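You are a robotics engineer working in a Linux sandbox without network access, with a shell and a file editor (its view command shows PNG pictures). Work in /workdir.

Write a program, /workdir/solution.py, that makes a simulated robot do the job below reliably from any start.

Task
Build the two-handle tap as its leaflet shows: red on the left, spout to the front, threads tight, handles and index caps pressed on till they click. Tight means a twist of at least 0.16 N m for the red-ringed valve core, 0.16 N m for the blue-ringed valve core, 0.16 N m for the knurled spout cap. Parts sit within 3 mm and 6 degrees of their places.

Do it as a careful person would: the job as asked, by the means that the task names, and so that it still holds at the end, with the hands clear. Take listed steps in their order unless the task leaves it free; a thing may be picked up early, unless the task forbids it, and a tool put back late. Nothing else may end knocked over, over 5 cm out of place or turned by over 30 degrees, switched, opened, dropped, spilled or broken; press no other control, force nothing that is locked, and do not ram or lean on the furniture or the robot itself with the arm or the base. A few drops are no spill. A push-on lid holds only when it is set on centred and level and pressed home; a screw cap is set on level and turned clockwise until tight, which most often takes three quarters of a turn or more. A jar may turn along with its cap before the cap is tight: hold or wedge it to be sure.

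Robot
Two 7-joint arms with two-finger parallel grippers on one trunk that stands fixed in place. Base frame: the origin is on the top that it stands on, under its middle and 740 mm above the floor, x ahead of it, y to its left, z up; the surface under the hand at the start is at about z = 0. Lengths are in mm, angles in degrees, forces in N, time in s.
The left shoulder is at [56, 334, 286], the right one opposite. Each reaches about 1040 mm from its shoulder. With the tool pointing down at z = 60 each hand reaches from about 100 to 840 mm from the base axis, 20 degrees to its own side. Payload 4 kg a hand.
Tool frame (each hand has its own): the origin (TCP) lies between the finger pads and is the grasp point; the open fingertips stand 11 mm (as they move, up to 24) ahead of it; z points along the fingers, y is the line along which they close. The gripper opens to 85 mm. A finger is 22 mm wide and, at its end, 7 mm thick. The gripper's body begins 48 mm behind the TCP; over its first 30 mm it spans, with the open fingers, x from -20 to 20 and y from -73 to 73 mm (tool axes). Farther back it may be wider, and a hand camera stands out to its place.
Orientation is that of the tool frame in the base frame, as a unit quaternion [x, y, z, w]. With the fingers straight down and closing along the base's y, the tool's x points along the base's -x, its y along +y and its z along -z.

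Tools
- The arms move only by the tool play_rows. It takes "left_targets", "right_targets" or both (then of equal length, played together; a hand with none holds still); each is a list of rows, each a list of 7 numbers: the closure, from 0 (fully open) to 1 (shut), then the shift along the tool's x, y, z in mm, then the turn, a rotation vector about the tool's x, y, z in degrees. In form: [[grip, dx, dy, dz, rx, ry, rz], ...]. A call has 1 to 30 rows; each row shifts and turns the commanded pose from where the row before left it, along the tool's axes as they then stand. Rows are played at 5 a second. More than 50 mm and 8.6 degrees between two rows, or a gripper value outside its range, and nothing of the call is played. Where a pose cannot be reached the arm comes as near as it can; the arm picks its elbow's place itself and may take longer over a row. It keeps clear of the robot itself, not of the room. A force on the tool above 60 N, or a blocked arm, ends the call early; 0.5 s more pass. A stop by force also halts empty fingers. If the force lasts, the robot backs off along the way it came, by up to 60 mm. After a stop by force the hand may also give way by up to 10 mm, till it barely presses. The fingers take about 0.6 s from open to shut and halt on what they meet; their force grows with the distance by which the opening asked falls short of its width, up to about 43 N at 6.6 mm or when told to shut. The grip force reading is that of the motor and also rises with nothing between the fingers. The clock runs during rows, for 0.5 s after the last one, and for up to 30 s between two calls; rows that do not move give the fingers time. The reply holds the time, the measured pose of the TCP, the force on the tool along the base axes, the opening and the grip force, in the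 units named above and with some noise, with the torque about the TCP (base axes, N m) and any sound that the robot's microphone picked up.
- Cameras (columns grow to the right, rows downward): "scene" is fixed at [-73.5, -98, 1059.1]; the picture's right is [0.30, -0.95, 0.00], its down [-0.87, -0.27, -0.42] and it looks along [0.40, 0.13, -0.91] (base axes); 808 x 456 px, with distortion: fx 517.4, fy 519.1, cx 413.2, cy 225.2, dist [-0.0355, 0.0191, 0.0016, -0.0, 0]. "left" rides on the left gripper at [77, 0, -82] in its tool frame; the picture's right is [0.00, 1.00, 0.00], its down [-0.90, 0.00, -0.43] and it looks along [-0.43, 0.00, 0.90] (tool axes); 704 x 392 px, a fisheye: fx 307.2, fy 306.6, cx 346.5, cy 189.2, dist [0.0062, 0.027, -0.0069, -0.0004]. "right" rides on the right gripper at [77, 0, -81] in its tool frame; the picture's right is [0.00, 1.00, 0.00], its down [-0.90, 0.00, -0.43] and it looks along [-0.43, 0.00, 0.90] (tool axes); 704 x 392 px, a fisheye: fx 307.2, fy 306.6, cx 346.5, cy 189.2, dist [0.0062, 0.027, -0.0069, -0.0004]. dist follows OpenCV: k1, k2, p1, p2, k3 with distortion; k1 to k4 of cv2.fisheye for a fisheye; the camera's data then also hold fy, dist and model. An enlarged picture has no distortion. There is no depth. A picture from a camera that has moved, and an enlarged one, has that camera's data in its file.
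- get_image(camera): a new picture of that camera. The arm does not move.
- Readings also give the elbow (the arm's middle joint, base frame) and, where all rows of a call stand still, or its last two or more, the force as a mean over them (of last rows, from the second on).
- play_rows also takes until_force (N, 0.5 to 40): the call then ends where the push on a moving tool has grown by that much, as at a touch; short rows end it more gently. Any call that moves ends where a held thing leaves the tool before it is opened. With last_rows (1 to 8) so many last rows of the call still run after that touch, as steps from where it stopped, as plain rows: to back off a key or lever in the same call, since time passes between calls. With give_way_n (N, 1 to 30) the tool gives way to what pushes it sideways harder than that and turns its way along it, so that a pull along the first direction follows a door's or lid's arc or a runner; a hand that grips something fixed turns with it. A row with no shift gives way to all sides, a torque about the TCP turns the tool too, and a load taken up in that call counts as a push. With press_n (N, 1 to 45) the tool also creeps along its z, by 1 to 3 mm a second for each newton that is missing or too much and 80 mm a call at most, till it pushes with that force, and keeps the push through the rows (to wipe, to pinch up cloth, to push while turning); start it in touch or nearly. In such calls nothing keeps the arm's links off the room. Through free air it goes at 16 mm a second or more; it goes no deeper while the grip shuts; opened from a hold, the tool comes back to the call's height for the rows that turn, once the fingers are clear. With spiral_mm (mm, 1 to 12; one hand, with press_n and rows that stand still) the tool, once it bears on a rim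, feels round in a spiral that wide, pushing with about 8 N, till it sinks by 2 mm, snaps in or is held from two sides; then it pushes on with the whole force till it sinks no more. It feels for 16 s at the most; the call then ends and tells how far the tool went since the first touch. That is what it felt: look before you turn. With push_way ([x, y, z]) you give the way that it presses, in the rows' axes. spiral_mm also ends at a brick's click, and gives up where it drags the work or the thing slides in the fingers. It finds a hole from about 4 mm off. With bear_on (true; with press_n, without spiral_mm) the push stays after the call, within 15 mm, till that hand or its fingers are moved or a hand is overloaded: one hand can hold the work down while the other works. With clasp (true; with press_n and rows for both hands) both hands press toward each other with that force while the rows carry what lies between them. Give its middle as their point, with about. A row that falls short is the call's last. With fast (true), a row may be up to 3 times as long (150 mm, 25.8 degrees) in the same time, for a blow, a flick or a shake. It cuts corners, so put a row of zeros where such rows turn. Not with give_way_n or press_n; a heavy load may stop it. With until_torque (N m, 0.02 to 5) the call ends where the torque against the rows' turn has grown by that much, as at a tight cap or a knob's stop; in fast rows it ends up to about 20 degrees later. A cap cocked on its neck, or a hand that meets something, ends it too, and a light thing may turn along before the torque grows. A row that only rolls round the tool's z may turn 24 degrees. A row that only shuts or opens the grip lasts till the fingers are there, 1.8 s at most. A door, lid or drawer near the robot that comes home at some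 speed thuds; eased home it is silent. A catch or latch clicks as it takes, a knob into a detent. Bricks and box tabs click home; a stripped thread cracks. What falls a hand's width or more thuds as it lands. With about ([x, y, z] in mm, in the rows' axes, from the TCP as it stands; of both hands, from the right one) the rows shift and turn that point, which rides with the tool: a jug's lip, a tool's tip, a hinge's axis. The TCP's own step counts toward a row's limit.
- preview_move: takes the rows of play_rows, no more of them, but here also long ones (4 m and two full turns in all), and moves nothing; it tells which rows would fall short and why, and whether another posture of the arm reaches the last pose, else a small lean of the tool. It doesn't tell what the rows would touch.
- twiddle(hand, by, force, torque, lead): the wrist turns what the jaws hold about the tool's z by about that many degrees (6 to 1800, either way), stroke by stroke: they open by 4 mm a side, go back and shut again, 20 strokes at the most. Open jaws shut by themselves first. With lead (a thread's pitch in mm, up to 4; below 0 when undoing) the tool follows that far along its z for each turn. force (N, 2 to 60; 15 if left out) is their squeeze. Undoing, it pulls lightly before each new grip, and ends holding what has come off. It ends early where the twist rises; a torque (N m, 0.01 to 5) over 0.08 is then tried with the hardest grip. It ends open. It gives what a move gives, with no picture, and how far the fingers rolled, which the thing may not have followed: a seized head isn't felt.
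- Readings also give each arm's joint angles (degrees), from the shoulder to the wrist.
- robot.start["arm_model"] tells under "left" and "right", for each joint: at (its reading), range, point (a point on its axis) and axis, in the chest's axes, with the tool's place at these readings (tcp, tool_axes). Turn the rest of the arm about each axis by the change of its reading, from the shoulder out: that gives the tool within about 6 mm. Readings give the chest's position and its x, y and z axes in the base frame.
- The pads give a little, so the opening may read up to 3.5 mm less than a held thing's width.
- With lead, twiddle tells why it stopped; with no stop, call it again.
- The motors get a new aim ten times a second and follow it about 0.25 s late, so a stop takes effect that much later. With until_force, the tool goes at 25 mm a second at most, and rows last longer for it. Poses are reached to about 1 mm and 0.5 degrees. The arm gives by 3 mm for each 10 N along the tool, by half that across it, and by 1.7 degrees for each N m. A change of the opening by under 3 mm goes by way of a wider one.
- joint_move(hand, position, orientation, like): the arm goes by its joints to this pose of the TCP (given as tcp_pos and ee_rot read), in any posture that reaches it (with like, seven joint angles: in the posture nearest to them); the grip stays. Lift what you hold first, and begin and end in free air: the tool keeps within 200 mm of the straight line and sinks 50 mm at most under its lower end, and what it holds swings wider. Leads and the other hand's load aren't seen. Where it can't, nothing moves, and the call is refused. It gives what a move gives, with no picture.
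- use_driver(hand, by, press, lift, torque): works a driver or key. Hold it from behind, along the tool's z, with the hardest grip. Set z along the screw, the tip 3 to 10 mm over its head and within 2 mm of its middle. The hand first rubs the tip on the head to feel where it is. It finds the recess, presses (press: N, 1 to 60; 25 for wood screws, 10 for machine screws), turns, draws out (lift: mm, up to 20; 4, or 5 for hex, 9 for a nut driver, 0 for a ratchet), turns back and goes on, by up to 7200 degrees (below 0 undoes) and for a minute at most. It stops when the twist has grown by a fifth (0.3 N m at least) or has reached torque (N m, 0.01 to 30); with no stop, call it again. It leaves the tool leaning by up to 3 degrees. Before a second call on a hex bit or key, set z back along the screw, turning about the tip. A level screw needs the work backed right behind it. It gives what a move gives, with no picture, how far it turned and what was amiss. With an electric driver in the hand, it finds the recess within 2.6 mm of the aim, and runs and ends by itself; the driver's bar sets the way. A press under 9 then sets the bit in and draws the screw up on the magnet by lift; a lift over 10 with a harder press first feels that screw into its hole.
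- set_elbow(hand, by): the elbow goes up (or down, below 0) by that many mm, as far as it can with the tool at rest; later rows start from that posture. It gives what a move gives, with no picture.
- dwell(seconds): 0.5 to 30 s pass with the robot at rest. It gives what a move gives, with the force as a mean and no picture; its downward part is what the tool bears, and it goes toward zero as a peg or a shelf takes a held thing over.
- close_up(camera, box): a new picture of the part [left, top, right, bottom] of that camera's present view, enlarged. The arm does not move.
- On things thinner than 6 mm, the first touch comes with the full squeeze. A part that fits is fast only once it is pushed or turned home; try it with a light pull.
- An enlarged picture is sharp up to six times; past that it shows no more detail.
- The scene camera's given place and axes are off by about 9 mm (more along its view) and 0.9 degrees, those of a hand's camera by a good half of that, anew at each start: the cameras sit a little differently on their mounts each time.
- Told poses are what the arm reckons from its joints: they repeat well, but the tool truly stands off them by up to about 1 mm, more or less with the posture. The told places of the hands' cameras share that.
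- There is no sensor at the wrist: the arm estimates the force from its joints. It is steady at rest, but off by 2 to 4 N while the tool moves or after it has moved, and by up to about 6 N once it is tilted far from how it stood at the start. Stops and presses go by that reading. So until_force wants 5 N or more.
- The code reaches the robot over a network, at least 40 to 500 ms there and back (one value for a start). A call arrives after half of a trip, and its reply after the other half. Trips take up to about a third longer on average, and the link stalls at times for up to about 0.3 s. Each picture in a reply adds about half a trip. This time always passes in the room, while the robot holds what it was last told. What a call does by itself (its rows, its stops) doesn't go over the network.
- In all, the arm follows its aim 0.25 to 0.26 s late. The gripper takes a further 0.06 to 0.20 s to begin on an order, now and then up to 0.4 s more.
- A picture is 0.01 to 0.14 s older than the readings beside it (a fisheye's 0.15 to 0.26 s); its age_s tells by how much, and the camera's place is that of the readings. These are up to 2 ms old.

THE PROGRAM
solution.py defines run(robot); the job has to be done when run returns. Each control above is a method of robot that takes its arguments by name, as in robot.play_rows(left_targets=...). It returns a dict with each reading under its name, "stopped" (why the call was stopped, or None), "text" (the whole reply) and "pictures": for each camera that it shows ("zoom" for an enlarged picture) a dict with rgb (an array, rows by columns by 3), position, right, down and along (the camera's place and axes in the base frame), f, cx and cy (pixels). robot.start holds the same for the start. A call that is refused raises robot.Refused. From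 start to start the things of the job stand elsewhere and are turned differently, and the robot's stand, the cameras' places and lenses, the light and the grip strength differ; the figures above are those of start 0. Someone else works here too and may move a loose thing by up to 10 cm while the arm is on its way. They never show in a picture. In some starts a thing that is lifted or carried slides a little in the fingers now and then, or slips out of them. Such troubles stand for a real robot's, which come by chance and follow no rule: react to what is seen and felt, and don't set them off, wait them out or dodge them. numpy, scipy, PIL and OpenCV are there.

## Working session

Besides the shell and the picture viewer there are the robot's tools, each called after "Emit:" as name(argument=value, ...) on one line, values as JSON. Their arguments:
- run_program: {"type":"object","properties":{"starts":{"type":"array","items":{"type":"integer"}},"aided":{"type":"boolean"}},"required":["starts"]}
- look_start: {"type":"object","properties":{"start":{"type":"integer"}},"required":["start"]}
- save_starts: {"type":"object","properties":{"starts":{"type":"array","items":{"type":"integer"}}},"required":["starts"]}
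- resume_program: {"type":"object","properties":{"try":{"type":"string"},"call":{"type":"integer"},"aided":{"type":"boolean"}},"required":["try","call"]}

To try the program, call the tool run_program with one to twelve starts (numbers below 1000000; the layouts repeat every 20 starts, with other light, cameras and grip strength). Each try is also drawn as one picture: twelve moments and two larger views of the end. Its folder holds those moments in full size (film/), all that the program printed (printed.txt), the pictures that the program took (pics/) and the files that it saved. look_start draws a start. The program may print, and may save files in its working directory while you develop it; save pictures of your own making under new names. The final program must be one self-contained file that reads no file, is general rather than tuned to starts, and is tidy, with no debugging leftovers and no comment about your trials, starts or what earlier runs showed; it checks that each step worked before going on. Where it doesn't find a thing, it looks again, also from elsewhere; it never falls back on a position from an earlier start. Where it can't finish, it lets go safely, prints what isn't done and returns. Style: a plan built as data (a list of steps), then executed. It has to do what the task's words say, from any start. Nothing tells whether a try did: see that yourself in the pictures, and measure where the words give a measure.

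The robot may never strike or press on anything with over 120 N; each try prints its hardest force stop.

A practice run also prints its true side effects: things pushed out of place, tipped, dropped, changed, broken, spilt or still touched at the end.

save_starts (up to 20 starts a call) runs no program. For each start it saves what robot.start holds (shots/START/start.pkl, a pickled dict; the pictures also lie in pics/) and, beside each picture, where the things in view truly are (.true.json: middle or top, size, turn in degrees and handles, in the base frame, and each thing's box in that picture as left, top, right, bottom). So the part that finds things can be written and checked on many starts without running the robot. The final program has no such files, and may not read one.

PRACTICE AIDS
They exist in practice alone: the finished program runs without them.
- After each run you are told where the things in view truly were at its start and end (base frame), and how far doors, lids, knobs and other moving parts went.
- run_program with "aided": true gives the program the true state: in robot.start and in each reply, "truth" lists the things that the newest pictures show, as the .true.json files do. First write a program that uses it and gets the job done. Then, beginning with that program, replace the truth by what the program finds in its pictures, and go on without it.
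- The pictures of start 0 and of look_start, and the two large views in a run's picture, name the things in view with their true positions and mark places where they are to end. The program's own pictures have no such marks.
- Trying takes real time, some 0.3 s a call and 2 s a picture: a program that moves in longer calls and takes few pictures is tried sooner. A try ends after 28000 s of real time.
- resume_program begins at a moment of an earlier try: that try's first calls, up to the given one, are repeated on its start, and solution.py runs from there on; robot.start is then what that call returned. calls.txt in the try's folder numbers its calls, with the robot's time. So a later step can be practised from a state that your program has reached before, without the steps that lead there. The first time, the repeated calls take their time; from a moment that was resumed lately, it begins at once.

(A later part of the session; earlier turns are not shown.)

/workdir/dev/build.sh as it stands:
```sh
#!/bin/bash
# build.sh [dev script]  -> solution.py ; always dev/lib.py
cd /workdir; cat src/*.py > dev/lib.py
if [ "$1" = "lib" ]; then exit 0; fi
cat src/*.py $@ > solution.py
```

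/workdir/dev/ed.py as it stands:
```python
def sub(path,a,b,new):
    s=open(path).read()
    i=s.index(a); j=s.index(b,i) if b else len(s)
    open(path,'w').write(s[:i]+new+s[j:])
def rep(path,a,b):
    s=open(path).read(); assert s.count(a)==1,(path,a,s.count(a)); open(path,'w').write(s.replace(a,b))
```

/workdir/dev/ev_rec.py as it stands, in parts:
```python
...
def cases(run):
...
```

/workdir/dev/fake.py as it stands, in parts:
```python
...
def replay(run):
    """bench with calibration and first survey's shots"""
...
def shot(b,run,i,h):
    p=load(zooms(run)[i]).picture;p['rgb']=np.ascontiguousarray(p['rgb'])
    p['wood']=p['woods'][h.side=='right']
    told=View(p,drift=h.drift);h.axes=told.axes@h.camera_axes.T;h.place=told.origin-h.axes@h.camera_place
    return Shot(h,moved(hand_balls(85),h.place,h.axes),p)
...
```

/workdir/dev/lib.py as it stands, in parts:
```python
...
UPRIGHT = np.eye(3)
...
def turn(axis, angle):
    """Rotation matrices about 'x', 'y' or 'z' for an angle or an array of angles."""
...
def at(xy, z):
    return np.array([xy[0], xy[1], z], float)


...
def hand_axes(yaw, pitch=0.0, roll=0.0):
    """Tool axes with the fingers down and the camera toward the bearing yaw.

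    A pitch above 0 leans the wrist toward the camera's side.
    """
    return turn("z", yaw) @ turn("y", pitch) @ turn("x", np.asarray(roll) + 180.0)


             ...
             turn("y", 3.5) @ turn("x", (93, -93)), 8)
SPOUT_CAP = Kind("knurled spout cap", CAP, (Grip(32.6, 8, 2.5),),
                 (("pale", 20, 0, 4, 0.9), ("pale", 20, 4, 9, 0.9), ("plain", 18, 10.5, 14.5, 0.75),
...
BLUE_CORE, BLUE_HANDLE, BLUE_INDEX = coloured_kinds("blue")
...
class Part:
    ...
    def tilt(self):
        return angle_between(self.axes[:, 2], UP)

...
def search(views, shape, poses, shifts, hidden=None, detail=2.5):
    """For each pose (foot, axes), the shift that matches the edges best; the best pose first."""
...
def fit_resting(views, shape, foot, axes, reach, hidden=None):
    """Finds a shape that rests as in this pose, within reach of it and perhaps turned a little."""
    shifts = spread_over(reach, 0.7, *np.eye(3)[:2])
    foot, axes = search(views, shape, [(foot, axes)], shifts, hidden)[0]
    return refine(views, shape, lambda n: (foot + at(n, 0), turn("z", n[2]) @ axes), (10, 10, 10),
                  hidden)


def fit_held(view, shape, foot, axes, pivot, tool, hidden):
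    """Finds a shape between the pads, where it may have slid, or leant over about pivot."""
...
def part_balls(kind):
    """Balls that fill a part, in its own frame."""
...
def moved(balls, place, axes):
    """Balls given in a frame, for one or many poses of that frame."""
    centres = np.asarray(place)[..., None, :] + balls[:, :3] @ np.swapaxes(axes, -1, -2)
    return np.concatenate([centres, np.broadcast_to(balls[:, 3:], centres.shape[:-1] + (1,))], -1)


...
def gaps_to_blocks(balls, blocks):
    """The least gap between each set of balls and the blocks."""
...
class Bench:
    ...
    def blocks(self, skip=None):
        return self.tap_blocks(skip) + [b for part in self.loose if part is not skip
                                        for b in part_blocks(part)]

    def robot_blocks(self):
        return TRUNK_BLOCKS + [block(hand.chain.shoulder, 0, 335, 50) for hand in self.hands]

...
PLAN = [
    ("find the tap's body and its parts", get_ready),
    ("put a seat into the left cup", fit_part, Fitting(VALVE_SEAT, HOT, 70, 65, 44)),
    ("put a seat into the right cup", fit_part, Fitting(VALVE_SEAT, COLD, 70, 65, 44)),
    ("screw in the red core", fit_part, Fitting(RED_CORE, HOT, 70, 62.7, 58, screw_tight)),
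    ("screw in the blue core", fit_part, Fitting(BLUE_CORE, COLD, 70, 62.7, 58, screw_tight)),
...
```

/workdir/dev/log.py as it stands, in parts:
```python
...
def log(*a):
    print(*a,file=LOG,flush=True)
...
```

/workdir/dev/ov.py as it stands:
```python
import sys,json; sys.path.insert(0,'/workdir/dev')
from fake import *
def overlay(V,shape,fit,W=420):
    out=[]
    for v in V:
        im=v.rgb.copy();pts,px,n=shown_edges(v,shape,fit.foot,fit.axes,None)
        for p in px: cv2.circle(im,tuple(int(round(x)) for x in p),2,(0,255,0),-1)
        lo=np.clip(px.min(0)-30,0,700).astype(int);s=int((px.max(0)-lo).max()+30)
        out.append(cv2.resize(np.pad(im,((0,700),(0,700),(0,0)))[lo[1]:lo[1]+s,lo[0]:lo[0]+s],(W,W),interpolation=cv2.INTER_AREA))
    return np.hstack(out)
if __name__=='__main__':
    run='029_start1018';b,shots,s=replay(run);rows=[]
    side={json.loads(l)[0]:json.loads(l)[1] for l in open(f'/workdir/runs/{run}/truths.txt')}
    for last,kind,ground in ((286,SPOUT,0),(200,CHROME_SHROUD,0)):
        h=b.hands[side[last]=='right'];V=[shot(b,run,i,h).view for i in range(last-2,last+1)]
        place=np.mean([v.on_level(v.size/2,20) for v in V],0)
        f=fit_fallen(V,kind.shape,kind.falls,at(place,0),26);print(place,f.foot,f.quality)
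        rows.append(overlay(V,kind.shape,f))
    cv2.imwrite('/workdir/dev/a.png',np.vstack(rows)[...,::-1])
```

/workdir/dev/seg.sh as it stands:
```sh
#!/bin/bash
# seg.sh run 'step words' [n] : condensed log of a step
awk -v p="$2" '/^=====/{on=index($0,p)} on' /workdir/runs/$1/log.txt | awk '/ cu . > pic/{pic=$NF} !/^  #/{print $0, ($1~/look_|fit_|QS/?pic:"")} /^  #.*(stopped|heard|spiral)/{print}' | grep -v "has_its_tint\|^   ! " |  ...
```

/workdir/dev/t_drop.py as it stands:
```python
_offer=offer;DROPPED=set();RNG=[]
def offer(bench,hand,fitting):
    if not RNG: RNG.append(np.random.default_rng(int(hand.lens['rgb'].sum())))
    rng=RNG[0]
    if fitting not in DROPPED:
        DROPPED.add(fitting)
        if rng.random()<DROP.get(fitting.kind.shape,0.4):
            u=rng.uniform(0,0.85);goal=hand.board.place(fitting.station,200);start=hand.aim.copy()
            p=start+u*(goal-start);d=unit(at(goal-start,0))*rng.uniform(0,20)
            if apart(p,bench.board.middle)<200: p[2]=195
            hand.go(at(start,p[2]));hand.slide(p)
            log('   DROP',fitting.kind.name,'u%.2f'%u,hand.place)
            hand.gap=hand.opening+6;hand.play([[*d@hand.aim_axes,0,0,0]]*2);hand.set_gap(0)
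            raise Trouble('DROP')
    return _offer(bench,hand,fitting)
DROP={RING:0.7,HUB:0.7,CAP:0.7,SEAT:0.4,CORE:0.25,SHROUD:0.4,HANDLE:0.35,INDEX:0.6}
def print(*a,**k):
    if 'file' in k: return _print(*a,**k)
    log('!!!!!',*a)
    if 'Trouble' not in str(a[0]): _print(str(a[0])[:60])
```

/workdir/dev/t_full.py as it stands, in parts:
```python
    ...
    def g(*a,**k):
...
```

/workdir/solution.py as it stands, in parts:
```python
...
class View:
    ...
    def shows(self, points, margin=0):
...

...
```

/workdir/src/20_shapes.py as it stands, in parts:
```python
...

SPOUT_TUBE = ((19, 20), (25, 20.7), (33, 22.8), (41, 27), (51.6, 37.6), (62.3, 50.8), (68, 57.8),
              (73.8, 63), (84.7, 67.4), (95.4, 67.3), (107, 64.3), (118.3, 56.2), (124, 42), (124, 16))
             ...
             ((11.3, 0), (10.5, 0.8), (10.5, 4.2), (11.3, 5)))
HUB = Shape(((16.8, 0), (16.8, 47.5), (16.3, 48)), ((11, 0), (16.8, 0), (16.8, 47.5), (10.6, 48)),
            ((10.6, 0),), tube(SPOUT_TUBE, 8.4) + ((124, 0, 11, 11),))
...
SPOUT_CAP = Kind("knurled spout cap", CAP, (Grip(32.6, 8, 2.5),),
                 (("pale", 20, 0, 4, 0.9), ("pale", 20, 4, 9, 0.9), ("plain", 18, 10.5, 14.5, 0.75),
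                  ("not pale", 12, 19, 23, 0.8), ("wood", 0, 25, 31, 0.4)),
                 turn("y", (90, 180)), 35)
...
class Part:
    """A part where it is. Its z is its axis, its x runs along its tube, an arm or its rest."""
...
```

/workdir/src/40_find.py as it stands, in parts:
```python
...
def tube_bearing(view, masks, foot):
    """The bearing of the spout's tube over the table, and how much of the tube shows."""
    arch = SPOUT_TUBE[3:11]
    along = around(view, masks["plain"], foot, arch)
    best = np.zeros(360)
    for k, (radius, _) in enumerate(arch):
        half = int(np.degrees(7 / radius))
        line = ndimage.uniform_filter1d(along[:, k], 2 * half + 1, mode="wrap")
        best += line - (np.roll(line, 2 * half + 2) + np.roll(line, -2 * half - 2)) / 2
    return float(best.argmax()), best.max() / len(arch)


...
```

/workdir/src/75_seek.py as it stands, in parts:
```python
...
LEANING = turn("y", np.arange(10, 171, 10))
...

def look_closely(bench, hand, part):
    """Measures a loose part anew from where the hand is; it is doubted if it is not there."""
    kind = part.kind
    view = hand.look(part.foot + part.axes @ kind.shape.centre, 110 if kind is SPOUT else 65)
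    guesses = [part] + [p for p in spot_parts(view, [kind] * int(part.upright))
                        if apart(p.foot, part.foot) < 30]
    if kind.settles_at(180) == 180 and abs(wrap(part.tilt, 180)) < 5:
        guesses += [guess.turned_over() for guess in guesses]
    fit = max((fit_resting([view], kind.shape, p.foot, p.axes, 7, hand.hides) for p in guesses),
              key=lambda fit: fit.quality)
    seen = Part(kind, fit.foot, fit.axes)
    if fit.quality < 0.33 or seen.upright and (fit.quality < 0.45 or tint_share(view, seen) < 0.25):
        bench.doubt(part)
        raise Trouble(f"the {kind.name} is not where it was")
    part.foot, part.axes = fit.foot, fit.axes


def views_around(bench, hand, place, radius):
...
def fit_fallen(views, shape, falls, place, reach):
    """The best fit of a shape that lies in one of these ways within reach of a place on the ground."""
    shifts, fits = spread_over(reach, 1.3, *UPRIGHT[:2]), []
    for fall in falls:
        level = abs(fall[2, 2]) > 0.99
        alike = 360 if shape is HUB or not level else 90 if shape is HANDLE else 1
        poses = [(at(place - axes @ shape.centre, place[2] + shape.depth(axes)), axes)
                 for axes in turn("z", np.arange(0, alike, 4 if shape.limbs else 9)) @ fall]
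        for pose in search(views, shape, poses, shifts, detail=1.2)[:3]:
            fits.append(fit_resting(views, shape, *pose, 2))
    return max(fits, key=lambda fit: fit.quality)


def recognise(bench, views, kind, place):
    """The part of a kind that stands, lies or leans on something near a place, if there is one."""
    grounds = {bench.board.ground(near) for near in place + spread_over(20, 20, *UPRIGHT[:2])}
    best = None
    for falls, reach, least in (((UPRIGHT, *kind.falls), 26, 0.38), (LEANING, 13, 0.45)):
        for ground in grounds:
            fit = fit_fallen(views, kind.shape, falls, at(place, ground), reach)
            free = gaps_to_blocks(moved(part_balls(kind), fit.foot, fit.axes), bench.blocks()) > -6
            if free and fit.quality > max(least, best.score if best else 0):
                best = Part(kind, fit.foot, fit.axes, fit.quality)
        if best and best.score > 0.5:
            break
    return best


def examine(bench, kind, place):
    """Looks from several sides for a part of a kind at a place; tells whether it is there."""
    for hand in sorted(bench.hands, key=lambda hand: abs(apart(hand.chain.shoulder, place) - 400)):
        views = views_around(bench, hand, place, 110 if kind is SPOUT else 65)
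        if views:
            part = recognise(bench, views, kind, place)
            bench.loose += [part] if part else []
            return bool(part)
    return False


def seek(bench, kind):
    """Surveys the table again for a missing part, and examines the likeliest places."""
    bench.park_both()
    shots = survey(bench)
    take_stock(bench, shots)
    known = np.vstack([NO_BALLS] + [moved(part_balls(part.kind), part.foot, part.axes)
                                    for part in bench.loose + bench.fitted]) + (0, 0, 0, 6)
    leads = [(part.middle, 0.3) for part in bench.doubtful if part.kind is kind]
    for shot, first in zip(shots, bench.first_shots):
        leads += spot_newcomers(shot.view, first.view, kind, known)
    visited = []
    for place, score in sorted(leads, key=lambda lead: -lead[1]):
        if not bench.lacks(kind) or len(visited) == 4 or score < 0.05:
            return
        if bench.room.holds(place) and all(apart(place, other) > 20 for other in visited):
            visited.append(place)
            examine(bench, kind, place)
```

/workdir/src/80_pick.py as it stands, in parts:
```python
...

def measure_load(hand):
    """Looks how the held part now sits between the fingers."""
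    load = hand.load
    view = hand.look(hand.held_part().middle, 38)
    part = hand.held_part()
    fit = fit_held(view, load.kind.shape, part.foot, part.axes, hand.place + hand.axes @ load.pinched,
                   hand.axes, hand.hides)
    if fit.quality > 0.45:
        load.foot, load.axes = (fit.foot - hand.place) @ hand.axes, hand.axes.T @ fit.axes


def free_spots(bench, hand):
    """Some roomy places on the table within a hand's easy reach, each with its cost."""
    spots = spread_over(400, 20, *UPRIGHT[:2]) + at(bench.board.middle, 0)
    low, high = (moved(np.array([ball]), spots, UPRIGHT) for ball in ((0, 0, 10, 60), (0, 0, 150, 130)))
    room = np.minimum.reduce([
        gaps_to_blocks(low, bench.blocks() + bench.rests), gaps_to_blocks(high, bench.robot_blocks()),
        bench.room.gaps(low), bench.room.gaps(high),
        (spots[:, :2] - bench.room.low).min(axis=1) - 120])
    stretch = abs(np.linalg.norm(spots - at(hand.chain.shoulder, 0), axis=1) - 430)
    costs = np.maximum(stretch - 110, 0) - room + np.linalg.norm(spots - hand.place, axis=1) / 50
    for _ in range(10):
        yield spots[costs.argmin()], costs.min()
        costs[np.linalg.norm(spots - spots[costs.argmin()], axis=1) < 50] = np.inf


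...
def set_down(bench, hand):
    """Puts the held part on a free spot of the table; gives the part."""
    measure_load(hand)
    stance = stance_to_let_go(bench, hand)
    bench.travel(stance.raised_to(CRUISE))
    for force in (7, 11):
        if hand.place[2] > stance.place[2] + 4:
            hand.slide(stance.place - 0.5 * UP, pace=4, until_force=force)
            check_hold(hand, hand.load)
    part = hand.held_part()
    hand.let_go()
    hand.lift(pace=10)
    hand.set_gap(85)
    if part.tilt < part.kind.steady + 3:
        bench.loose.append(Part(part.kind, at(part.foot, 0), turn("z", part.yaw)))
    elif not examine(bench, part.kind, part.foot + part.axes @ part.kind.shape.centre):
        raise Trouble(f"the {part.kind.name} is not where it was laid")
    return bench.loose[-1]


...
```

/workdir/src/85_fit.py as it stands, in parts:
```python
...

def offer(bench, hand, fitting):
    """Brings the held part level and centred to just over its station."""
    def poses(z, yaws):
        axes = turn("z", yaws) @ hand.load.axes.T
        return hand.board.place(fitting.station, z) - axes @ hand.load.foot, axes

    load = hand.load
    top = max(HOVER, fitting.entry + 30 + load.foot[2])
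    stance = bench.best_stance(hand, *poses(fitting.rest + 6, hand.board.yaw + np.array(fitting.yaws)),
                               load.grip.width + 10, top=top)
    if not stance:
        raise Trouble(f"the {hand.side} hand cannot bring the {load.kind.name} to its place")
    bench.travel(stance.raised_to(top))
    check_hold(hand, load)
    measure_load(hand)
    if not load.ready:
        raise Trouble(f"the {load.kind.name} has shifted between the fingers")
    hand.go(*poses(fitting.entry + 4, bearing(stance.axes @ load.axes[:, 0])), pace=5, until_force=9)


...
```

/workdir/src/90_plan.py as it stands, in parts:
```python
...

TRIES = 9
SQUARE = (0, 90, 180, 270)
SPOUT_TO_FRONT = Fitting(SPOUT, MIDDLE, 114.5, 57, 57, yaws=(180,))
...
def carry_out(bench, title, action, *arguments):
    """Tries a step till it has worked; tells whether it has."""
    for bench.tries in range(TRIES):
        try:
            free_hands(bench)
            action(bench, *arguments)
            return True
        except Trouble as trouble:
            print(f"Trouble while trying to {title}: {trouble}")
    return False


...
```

```bash
cd /workdir; python - <<'E'
import sys; sys.path.insert(0,'dev')
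from ed import *
sub('src/20_shapes.py','SPOUT_TUBE = (','\nSEAT = ','''SPOUT_TUBE = ((18, 17.8), (33, 23.2), (41, 27.2), (46, 31.5), (62, 50.6), (68, 57.8), (74, 63.5),
              (82, 67.5), (90, 68.6), (98, 67.5), (107, 64.2), (116, 58), (122, 50), (124, 42),
              (124, 16))
''')
rep('src/20_shapes.py',"((11, 0), (16.8, 0), (16.8, 47.5), (10.6, 48)),","((11, 0), (16.8, 0.5), (16.8, 47.5), (10.6, 47.8)),")
rep('src/40_find.py',"SPOUT_TUBE[3:11]","SPOUT_TUBE[2:11]")
rep('src/75_seek.py','''            fits.append(fit_resting(views, shape, *pose, 2))
    return max(fits, key=lambda fit: fit.quality)
''','''            fits.append(fit_resting(views, shape, *pose, 2))
    best = max(fits, key=lambda fit: fit.quality)
    singly = [fit_resting([view], shape, best.foot, best.axes, 1.5) for view in views]
    return replace(best, quality=np.mean([fit.quality for fit in singly]))
''')
sub('src/75_seek.py','    best = None\n    for falls, reach, least','def examine(','''    best, solids = None, bench.blocks() + bench.robot_blocks()
    for falls, reach, least in (((UPRIGHT, *kind.falls), 26, 0.33), (LEANING, 13, 0.45)):
        for ground in grounds:
            fit = fit_fallen(views, kind.shape, falls, at(place, ground), reach)
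            free = gaps_to_blocks(moved(part_balls(kind), fit.foot, fit.axes), solids) > -7
            if free and fit.quality > (best.score + 0.05 if best else least):
                best = Part(kind, fit.foot, fit.axes, fit.quality)
        if kind.shape.limbs or best and best.score > 0.55:
            break
    return best


''')
rep('src/75_seek.py',"fit.quality < 0.33 or seen.upright","fit.quality < 0.27 or seen.upright")
rep('src/75_seek.py',"len(visited) == 4","len(visited) > 2 + bench.tries")
E
dev/build.sh lib
cat > dev/t1.py <<'E'
import sys; sys.path.insert(0,'/workdir/dev')
from ev_rec import *
C=[c for r in ('029_start1018','029_start1000','029_start1005','029_start1015') for c in cases(r)]
C=[c for c in C if c[0][-4:]=='1018' and c[2][-1][0] in (200,255,371,337,625,628,650,678,700) or c[0][-4:]=='1000' or PLAN[c[1]][2].kind is SPOUT_CAP]
for l in Pool(2).imap(one,C): print(l,flush=True)
E
timeout 570 python dev/t1.py | cut -c1-130
```

```text
1018:200 me shroud ([379,184,21],93,(0.56)) T[([379,183,21],93)] 3s
1018:255 vel spout ([361,-203,18],93,(0.43)) T[([326,-253,14],94)] 34s
1018:337 vel spout None T[] 20s
1018:371 vel spout ([182,141,18],93,(0.47)) T[([198,200,14],94)] 33s
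1018:451 spout cap ([413,210,10],180,(0.71)) T[([413,210,10],180)] 3s
1018:457 spout cap ([412,216,17],90,(0.55)) T[([410,215,16],90)] 16s
1018:484 spout cap ([367,196,10],180,(0.71)) T[([367,196,10],180)] 2s
1018:490 spout cap ([389,215,17],90,(0.48)) T[([387,214,16],90)] 14s
1018:537 spout cap None T[] 15s
1018:540 spout cap None T[] 15s
1018:543 spout cap None T[] 12s
1018:546 spout cap ([388,126,17],90,(0.45)) T[([387,127,16],86)] 14s
1018:625 index cap ([261,-251,10],160,(0.73)) T[([260,-251,10],158)] 33s
1018:628 index cap None T[] 15s
1018:650 index cap ([260,-251,10],160,(0.72)) T[([260,-251,10],158)] 32s
1018:678 index cap None T[] 15s
1018:700 index cap ([260,-251,11],150,(0.61)) T[([260,-251,10],158)] 29s
1000:61 alve core ([133,-106,14],118,(0.66)) T[([133,-107,14],118)] 8s
1000:92 me shroud None T[] 12s
1000:95 me shroud None T[] 14s
1000:118 me shroud None T[] 13s
1000:121 me shroud None T[] 16s
1000:145 me shroud ([456,14,21],93,(0.68)) T[([456,14,21],93)] 3s
1000:151 me shroud ([216,-163,21],93,(0.75)) T[([217,-163,21],93)] 3s
1000:196 spout cap ([199,-127,17],90,(0.58)) T[([200,-128,16],90)] 3s
1000:230 ss handle ([215,-180,12],180,(0.78)) T[([216,-181,12],180)] 6s
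1015:252 spout cap ([368,157,12],10,(0.69)) T[([367,157,12],7)] 11s
```

```bash
cd /workdir; grep -h '!!!!! Trouble' runs/029*/log.txt | grep -v DROP | sed 's/.*trying to [^:]*: //' | cut -c1-110 | sort | uniq -c | sort -rn; dev/seg.sh 029_start1018 "spout cap" 400 118 | grep -v "fit_on_station\|take_stock\|look_closely" | awk '!(/choose_grasp/ && p ~ /choose_grasp/){print} {p=$0}' | sed 's/knurled spout //' | head -48
```

```text
      6 there is no room to grip the blue index cap
      5 the valve seat is not where it was
      5 the swivel spout is not where it was
      4 the right hand did not arrive: stopped (right hand): the held thing left the tool; the commanded pose is now t
      3 the knurled spout cap has moved
      3 the blue index cap does not stand so that it can be gripped
      2 the swivel spout is nowhere to be seen
      2 the slide ring is not rightly between the fingers
      2 the left hand did not arrive: stopped in row 6 (left hand): the held thing left the tool; the commanded pose i
      2 the knurled spout cap is not where it was
      2 the knurled spout cap is not rightly between the fingers
      2 the blue-ringed valve core is not rightly between the fingers
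      2 the blue index cap has moved
      1 the swivel spout is not where it was laid
      1 the right hand did not arrive: stopped in row 3 (right hand): the held thing left the tool; the commanded pose
      1 the red index cap is not where it was
      1 the red index cap has moved
      1 the knurled spout cap has shifted between the fingers
      1 the blue index cap is not where it was
      1 the blue index cap is not rightly between the fingers
===== screw on the spout cap 
choose_grasp left [245.1,79.5,25.8] yaw-46 pitch-0 sw0 cost-17 gap50.6 pinch[0,0,17.8] 
HELD cap [ 0.7  0.4 15.8] tilt -0 exp [ 0.2 -0.  16. ] 
DROP cap u0.37 [248.1  12.2 194.8] 
!!!!!  DROP 
MOVED cap -> [247.0, 149.0, 10.0] yaw 83.0 tilt 180 
choose_grasp left [246.3,148.5,25.8] yaw-108 pitch-0 sw0 cost-17 gap50.6 pinch[0,0,17.8] 
HELD cap [ 4.7 -0.6 17.3] tilt -1 exp [ 2.8  0.  19.1] 
fit_held d[-2.1,-0.1,2.8] lean0.5 q0.77 pic448
MOVED cap -> [413.0, 210.0, 10.0] yaw -94.0 tilt 180 
fit_fallen [413.4,210.2,19.7] yaw177 tilt180.0 q0.63 pic451
set_down cap [413.4,210.2,19.7] yaw177 tilt180 s0.63 
choose_grasp left [403.5,203.7,25.4] yaw-147 pitch44 sw0 cost217 gap50.6 pinch[1.0,0,18.1] 
HELD cap [ 5.   0.2 16.7] tilt 0 exp [ 3.1  0.  18.2] 
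fit_held d[-3.9,0.1,5.4] lean0.3 q0.77 pic454
MOVED cap -> [410.0, 215.0, 16.0] yaw -50.0 tilt 90 
fit_fallen [419.2,222.2,16.6] yaw-142 tilt90.0 q0.41 pic457
set_down cap [419.2,222.2,16.6] yaw-142 tilt90 s0.41 
choose_grasp left [403.2,209.7,29.0] yaw-142 pitch35 sw0 cost61 gap50.6 pinch[-3.0,0,17.3] 
#1112 rows l 6x[1.0,-10.6,0,-15.1] > t3236 p[402.0,210.1,140.4] F[0.6,-1.0,-0.4] T0.01 o0.0 stopped in row 6: the held
!!!!!  the cap is not rightly between the fingers 
MOVED cap -> [397.0, 188.0, 10.0] yaw -66.0 tilt 180 
choose_grasp left [395.6,192.5,25.8] yaw-24 pitch-0 sw0 cost-18 gap50.6 pinch[0,0,17.8] 
HELD cap [ 4.9  0.2 17.1] tilt 0 exp [ 3.2 -0.  19.3] 
fit_held d[-3.5,0,4.9] lean0.3 q0.77 pic481
MOVED cap -> [367.0, 196.0, 10.0] yaw -68.0 tilt 180 
fit_fallen [367.3,196.0,19.7] yaw177 tilt180.0 q0.70 pic484
set_down cap [367.3,196.0,19.7] yaw177 tilt180 s0.70 
choose_grasp left [375.7,204.4,25.4] yaw45 pitch44 sw0 cost217 gap50.6 pinch[1.0,0,18.1] 
HELD cap [ 2.6  0.7 18.2] tilt 0 exp [ 2.4  0.  19. ] 
fit_held d[-2.0,0.1,1.9] lean0.6 q0.83 pic487
MOVED cap -> [387.0, 214.0, 16.0] yaw 130.0 tilt 90 
fit_fallen [396.4,221.4,16.6] yaw-141 tilt90.0 q0.43 pic490
set_down cap [396.4,221.4,16.6] yaw-141 tilt90 s0.43 
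choose_grasp left [380.5,208.7,29.0] yaw-141 pitch35 sw0 cost61 gap50.6 pinch[-3.0,0,17.3] 
HELD cap [-1.4 -0.  15.8] tilt 0 exp [-2.2 -0.  16.3] 
fit_held d[0.6,-0.3,-0.1] lean0.3 q0.80 pic493
MOVED cap -> [395.0, 221.0, 10.0] yaw 17.0 tilt 0 
set_down cap [394.8,221.6,0] yaw80 tilt0 s1.00 
choose_grasp left [394.8,221.6,25.8] yaw44 pitch-0 sw0 cost-17 gap50.6 pinch[0,0,17.8] 
!!!!!  the cap is not rightly between the fingers 
MOVED cap -> [387.0, 127.0, 16.0] yaw -19.0 tilt 86 
choose_grasp left [388.5,122.7,25.8] yaw-30 pitch-0 sw0 cost-16 gap50.6 pinch[0,0,17.8] 
QS [0.29, 0.34, 0.33, 0.34] pic515
!!!!!  the cap is not where it was 
fit_fallen [-49.2,3.6,16.6] yaw175 tilt90.0 q0.27 pic537
fit_fallen [-156.0,128.5,16.6] yaw0 tilt90.0 q0.21 pic540
fit_fallen [166.0,9.9,0] yaw0 tilt0.0 q0.00 pic543
```

```bash
cd /workdir; dev/seg.sh 029_start1018 "spout cap" 400 118 | grep "choose_grasp\|look_closely" | sed 's/knurled spout //' | sed -n 5,8p; grep -c "does not stand so" runs/029*/log.txt | grep -v ":0";  grep -c "cap has moved" runs/029*/log.txt | grep -v ":0"; r=$(grep -l "does not stand so" runs/029*/log.txt | head -1 | cut -d/ -f2); dev/seg.sh $r "blue index" 400 118 | grep -v "fit_on_station\|take_stock\|look_closely\|fit_fallen" | tac | awk '!(/choose_grasp/ && p ~ /choose_grasp/){print} {p=$0}' | tac | sed 's/blue index cap//' | head -44
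```

```text
choose_grasp left [246.3,148.5,25.8] yaw-108 pitch-0 sw0 cost-17 gap50.6 pinch[0,0,17.8] 
look_closely cap [247.9,149.6,19.7] yaw-178 tilt180 s0.69 q0.75 pic446
choose_grasp left [241.3,139.8,25.4] yaw-124 pitch44 sw0 cost217 gap50.6 pinch[1.0,0,18.1] 
look_closely cap [248.3,151.3,19.7] yaw-178 tilt180 s0.69 q0.47 pic447
runs/029_start1005/log.txt:2
runs/029_start1009/log.txt:1
runs/029_start1000/log.txt:1
runs/029_start1009/log.txt:2
runs/029_start1015/log.txt:2
runs/029_start1018/log.txt:1
===== press in the  
choose_grasp left [176.6,-280.0,27.0] yaw-36 pitch15 sw0 cost55 gap38 pinch[0,0,15.5] 
HELD  [ 1.3 -0.6 19.4] tilt 1 exp [ 1.5 -0.  19.5] 
fit_held d[-0.7,0.1,1.2] lean1.5 q0.73 pic227
MOVED  -> [205.0, -170.0, 8.0] yaw -41.0 tilt 0 
set_down  [204.4,-169.7,0] yaw16 tilt0 s1.00 
choose_grasp left [204.8,-170.1,31.5] yaw-32 pitch-0 sw0 cost-16 gap38 pinch[0,0,19.5] 
HELD  [-0.1 -0.6 23.9] tilt -0 exp [ 0.1 -0.  23.8] 
DROP  u0.38 [ 242.4 -114.2  195.1] 
#667 rows l 2x[0.7,0.6,-17.9,0] > t1656 p[262.6,-85.2,195.8] F[-0.1,2.0,-0.4] T0.12 o25.6 heard: thud
!!!!!  DROP 
MOVED  -> [255.0, -149.0, 8.0] yaw 34.0 tilt 180 
choose_grasp left [244.8,-148.2,26.2] yaw168 pitch44 sw0 cost219 gap38 pinch[5.0,0,19.8] 
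HELD  [ 5.3 -0.4 19. ] tilt -1 exp [ 4.4  0.  19.9] 
fit_held d[3.6,0.1,-7.4] lean4.3 q0.71 pic251
SLID  [ 5.  -0.  19.6] tilt -4 exp [ 7.5  0.1 13. ] 
MOVED  -> [238.0, -185.0, 8.0] yaw 180.0 tilt 180 
set_down  [238.6,-185.0,17.0] yaw-176 tilt180 s0.71 
choose_grasp right [242.2,-194.5,26.2] yaw-67 pitch44 sw0 cost216 gap38 pinch[5.0,0,19.8] 
HELD  [ 4.8 -0.6 18.8] tilt 0 exp [ 4.8 -0.  19.6] 
fit_held d[2.9,-0.2,-5.2] lean1.4 q0.72 pic257
#736 rows r 29x[1.0,-0.8,0,3.8] until_force=7 > t1812 p[361.6,-189.6,29.0] F[0.1,1.0,2.0] T0.21 o20.0 stopped in row 2
MOVED  -> [385.0, -195.0, 8.0] yaw -134.0 tilt 180 
set_down  [385.1,-195.6,17.0] yaw180 tilt180 s0.65 
choose_grasp right [386.0,-185.2,26.2] yaw85 pitch44 sw0 cost216 gap38 pinch[5.0,0,19.8] 
HELD  [ 5.5  0.  18.6] tilt 0 exp [ 4.4 -0.  19.4] 
fit_held d[2.9,0,-5.2] lean2.6 q0.75 pic263
MOVED  -> [366.0, -169.0, 8.0] yaw -142.0 tilt 180 
set_down  [366.1,-168.9,17.0] yaw-180 tilt180 s0.59 
choose_grasp right [368.7,-158.7,26.2] yaw76 pitch44 sw0 cost216 gap38 pinch[5.0,0,19.8] 
HELD  [ 4.7  0.6 19.1] tilt -1 exp [ 4.3  0.  19.3] 
fit_held d[3.1,-0.1,-5.9] lean4.1 q0.71 pic269
#778 rows r 29x[1.0,-0.8,0,3.8] until_force=7 > t1926 p[364.1,-193.1,28.9] F[-1.2,1.8,1.6] T0.17 o20.0 stopped in row 
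set_down  [365.8,-169.1,17.0] yaw-178 tilt180 s0.60 
choose_grasp right [369.0,-159.0,26.2] yaw75 pitch44 sw0 cost216 gap38 pinch[5.0,0,19.8] 
HELD  [ 4.4  0.4 18.7] tilt -2 exp [ 4.4  0.  19.3] 
fit_held d[2.7,0,-5.6] lean3.6 q0.65 pic275
#799 rows r 29x[1.0,-0.8,0,3.8] until_force=7 > t1988 p[364.6,-192.6,29.3] F[-0.9,1.6,1.1] T0.19 o20.0 stopped in row 
MOVED  -> [373.0, -170.0, 8.0] yaw -135.0 tilt 180 
set_down  [372.5,-170.2,17.0] yaw180 tilt180 s0.76 
!!!!!  the  does not stand so that it can be gripped 
choose_grasp right [374.5,-160.7,26.2] yaw79 pitch44 sw0 cost216 gap38 pinch[5.0,0,19.8] 
HELD  [ 5.5  0.6 18.4] tilt 0 exp [ 4.4  0.  19.2] 
fit_held d[3.0,0.1,-4.8] lean2.3 q0.71 pic281
```

```bash
cd /workdir; cat > dev/t2.py <<'E'
import sys,json; sys.path.insert(0,'/workdir/dev')
from ov import *
out=[]
for run,i,kind,mid in (('029_start1005',251,BLUE_INDEX,(4.6,0,19.5)),('029_start1005',263,BLUE_INDEX,(4.6,0,19.3)),('029_start1018',448,SPOUT_CAP,(3.3,0,18.2))):
    b,shots,s=replay(run);side={json.loads(l)[0]:json.loads(l)[1] for l in open(f'/workdir/runs/{run}/truths.txt')}
    h=b.hands[side[i]=='right'];v=shot(b,run,i,h).view;h.opening=kind.grips[0].width
    A=h.axes@hand_axes(0,44).T@turn('y',180);M=h.place+h.axes@mid;foot=M-A[:,2]*kind.shape.height/2
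    F=[];r0=lib.refine
    def spy(*a,**k): F.append(r0(*a,**k));return F[-1]
    lib.refine=spy;f=lib.fit_held(v,kind.shape,foot,A,M,h.axes,h.hides);lib.refine=r0
    print([(((g.foot-foot)@h.axes).round(1).tolist(),round(g.quality,2)) for g in F])
    out.append(np.vstack([overlay([v],kind.shape,F[0],380),overlay([v],kind.shape,f,380)]))
cv2.imwrite('/workdir/dev/a.png',np.hstack(out)[...,::-1])
E
python dev/t2.py
```

```text
[([3.5, 0.1, -7.1], np.float64(0.74)), ([3.4, 0.1, -6.9], np.float64(0.72)), ([4.0, -0.1, -7.9], np.float64(0.66))]
[([2.7, -0.0, -5.1], np.float64(0.76)), ([2.7, 0.0, -5.2], np.float64(0.76)), ([2.5, 0.1, -4.9], np.float64(0.77))]
[([-0.8, -0.2, 0.8], np.float64(0.84)), ([-5.2, 0.0, 8.1], np.float64(0.78)), ([0.3, -0.2, -0.8], np.float64(0.81))]
```

View /workdir/dev/a.png

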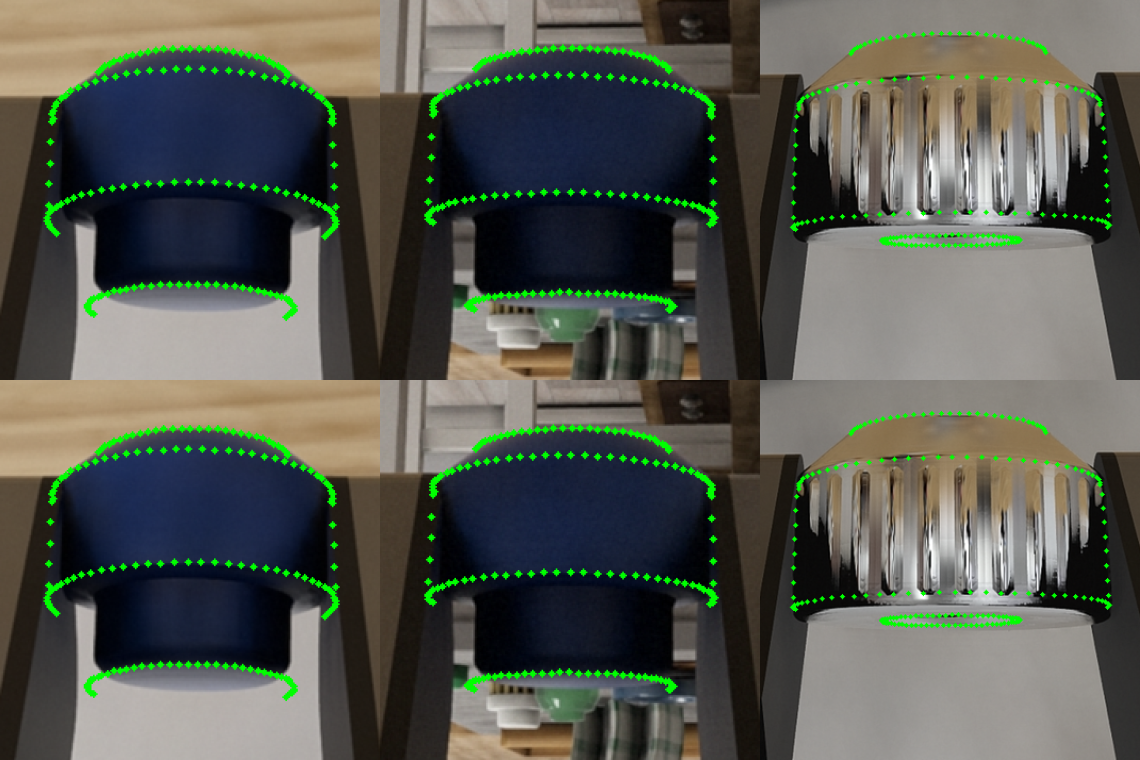

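```bash
cd /workdir; cat > dev/looks.py <<'E'
import sys,re,glob,json,numpy as np
from collections import defaultdict
G=defaultdict(list)
for f in sum((sorted(glob.glob(f'/workdir/runs/{a}*/log.txt')) for a in sys.argv[1:]),[]):
    T={json.loads(l)[0]:json.loads(l)[2] for l in open(f.replace('log.txt','truths.txt'))};seq=[]
    for l in open(f):
        m=re.search(r'pic(\d+)',l)
        if m: pic=int(m[1])
        m=re.match(r'   choose_grasp .*pitch(\S+)',l)
        if m: pitch=int(float(m[1]));seq.append('g')
        m=re.match(r'   look_closely (.*) \[(.*)\] yaw\S+ tilt(\d+) .*q(\S+)',l)
        if m:
            p=np.array(eval(m[2]),float);t=[t for t in T[pic] if t['name']==m[1]]
            e=min([np.hypot(*(p[:2]-t['centre'][:2])) for t in t]+[99]) if m[3] in('0','180') and 'swivel' not in m[1] else np.nan
            seq.append((p,e,float(m[4])))
            if len(seq)>=4 and seq[-2]=='g' and seq[-3]!='g' and seq[-4]=='g':
                a,b=seq[-3],seq[-1];G[pitch,m[3] in('0','180')].append((a[1],b[1],np.linalg.norm(a[0]-b[0]),a[2],b[2]))
                if G[pitch,m[3] in('0','180')][-1][2]>3: print(f.split('/')[-2],pic,m[1][-9:],'tilt',m[3],'pitch',pitch,np.round(G[pitch,m[3] in('0','180')][-1],2))
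                seq=[]
np.set_printoptions(precision=1,suppress=True)
for k in sorted(G): a=np.array(G[k]);print(k,len(a),'med',np.median(a,0)[:3],'max',a.max(0)[:3],'minq',a.min(0)[3:].round(2).tolist())
E
python dev/looks.py 028 029
```

```text
029_start1000 190 spout cap tilt 180 pitch 44 [1.   4.6  5.25 0.73 0.49]
029_start1009 228 index cap tilt 180 pitch 44 [ 1.71 10.47  9.5   0.75  0.43]
029_start1009 270 index cap tilt 180 pitch 0 [ 1.77  0.2  17.1   0.86  0.8 ]
029_start1015 229 spout cap tilt 180 pitch 0 [ 0.67  1.61 19.77  0.56  0.47]
029_start1015 254 spout cap tilt 180 pitch 0 [ 0.5   1.71 19.82  0.48  0.41]
029_start1018 590 index cap tilt 180 pitch 44 [0.54 3.86 4.3  0.88 0.35]
029_start1018 652 index cap tilt 180 pitch 44 [2.   3.45 5.38 0.53 0.36]
(-52, False) 1 med [nan nan 0.2] max [nan nan 0.2] minq [0.75, 0.76]
(-44, False) 1 med [nan nan 0.6] max [nan nan 0.6] minq [0.59, 0.58]
(0, False) 5 med [nan nan 0.4] max [nan nan 0.7] minq [0.45, 0.65]
(0, True) 320 med [nan nan 0.3] max [ nan  nan 19.8] minq [0.48, 0.41]
(15, False) 3 med [nan nan 0.3] max [nan nan 0.4] minq [0.59, 0.61]
(15, True) 24 med [0.6 0.8 0.4] max [2.1 2.1 0.8] minq [0.71, 0.59]
(25, False) 3 med [nan nan 0.7] max [nan nan 0.9] minq [0.62, 0.58]
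(25, True) 10 med [0.7 0.6 0.6] max [1.  1.9 1.3] minq [0.68, 0.6]
(35, False) 16 med [nan nan 0.4] max [nan nan 1.3] minq [0.46, 0.36]
(35, True) 4 med [0.7 1.  1. ] max [0.9 2.1 1.9] minq [0.68, 0.63]
(44, False) 2 med [nan nan 0.2] max [nan nan 0.3] minq [0.67, 0.77]
(44, True) 37 med [0.6 1.2 1. ] max [ 2.1 10.5  9.5] minq [0.53, 0.35]
```

```bash
cd /workdir; python - <<'E'
import sys; sys.path.insert(0,'dev')
from ed import *
rep('src/75_seek.py','''def look_closely(bench, hand, part):
    """Measures a loose part anew from where the hand is; it is doubted if it is not there."""
''','''def look_closely(bench, hand, part, to_beat=0.0):
    """Looks at a loose part from where the hand is; gives how well it shows.

    It is measured anew if that is better than to_beat, and doubted if it is not there.
    """
''')
rep('src/75_seek.py','''    part.foot, part.axes = fit.foot, fit.axes

''','''    if fit.quality > to_beat:
        part.foot, part.axes = fit.foot, fit.axes
    return fit.quality

''')
rep('src/80_pick.py','''    look_closely(bench, hand, part)
    grasp, foot''','''    quality = look_closely(bench, hand, part)
    grasp, foot''')
rep('src/80_pick.py','''        look_closely(bench, hand, part)
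''','''        look_closely(bench, hand, part, quality - 0.2)
''')
rep('src/80_pick.py','''    measure_load(hand)
    stance = stance_to_let_go''','''    stance = stance_to_let_go''')
s=open('src/80_pick.py').read();i=s.index('def measure_load');j=s.index('def free_spots');body=s[i:j]
open('src/80_pick.py','w').write(s[:i]+s[j:])
rep('src/85_fit.py','def offer(',body+'def offer(')
rep('src/90_plan.py','        except Trouble as trouble:','        except SETBACKS as trouble:')
rep('src/90_plan.py','TRIES = 9\n','TRIES = 10\nSETBACKS = (Trouble, ValueError, IndexError, cv2.error)     # the last three: a senseless picture\n')
E
dev/build.sh dev/log.py dev/t_full.py dev/t_drop.py; python -c "import ast;ast.parse(open('solution.py').read())"
```

```text
(no output)
```

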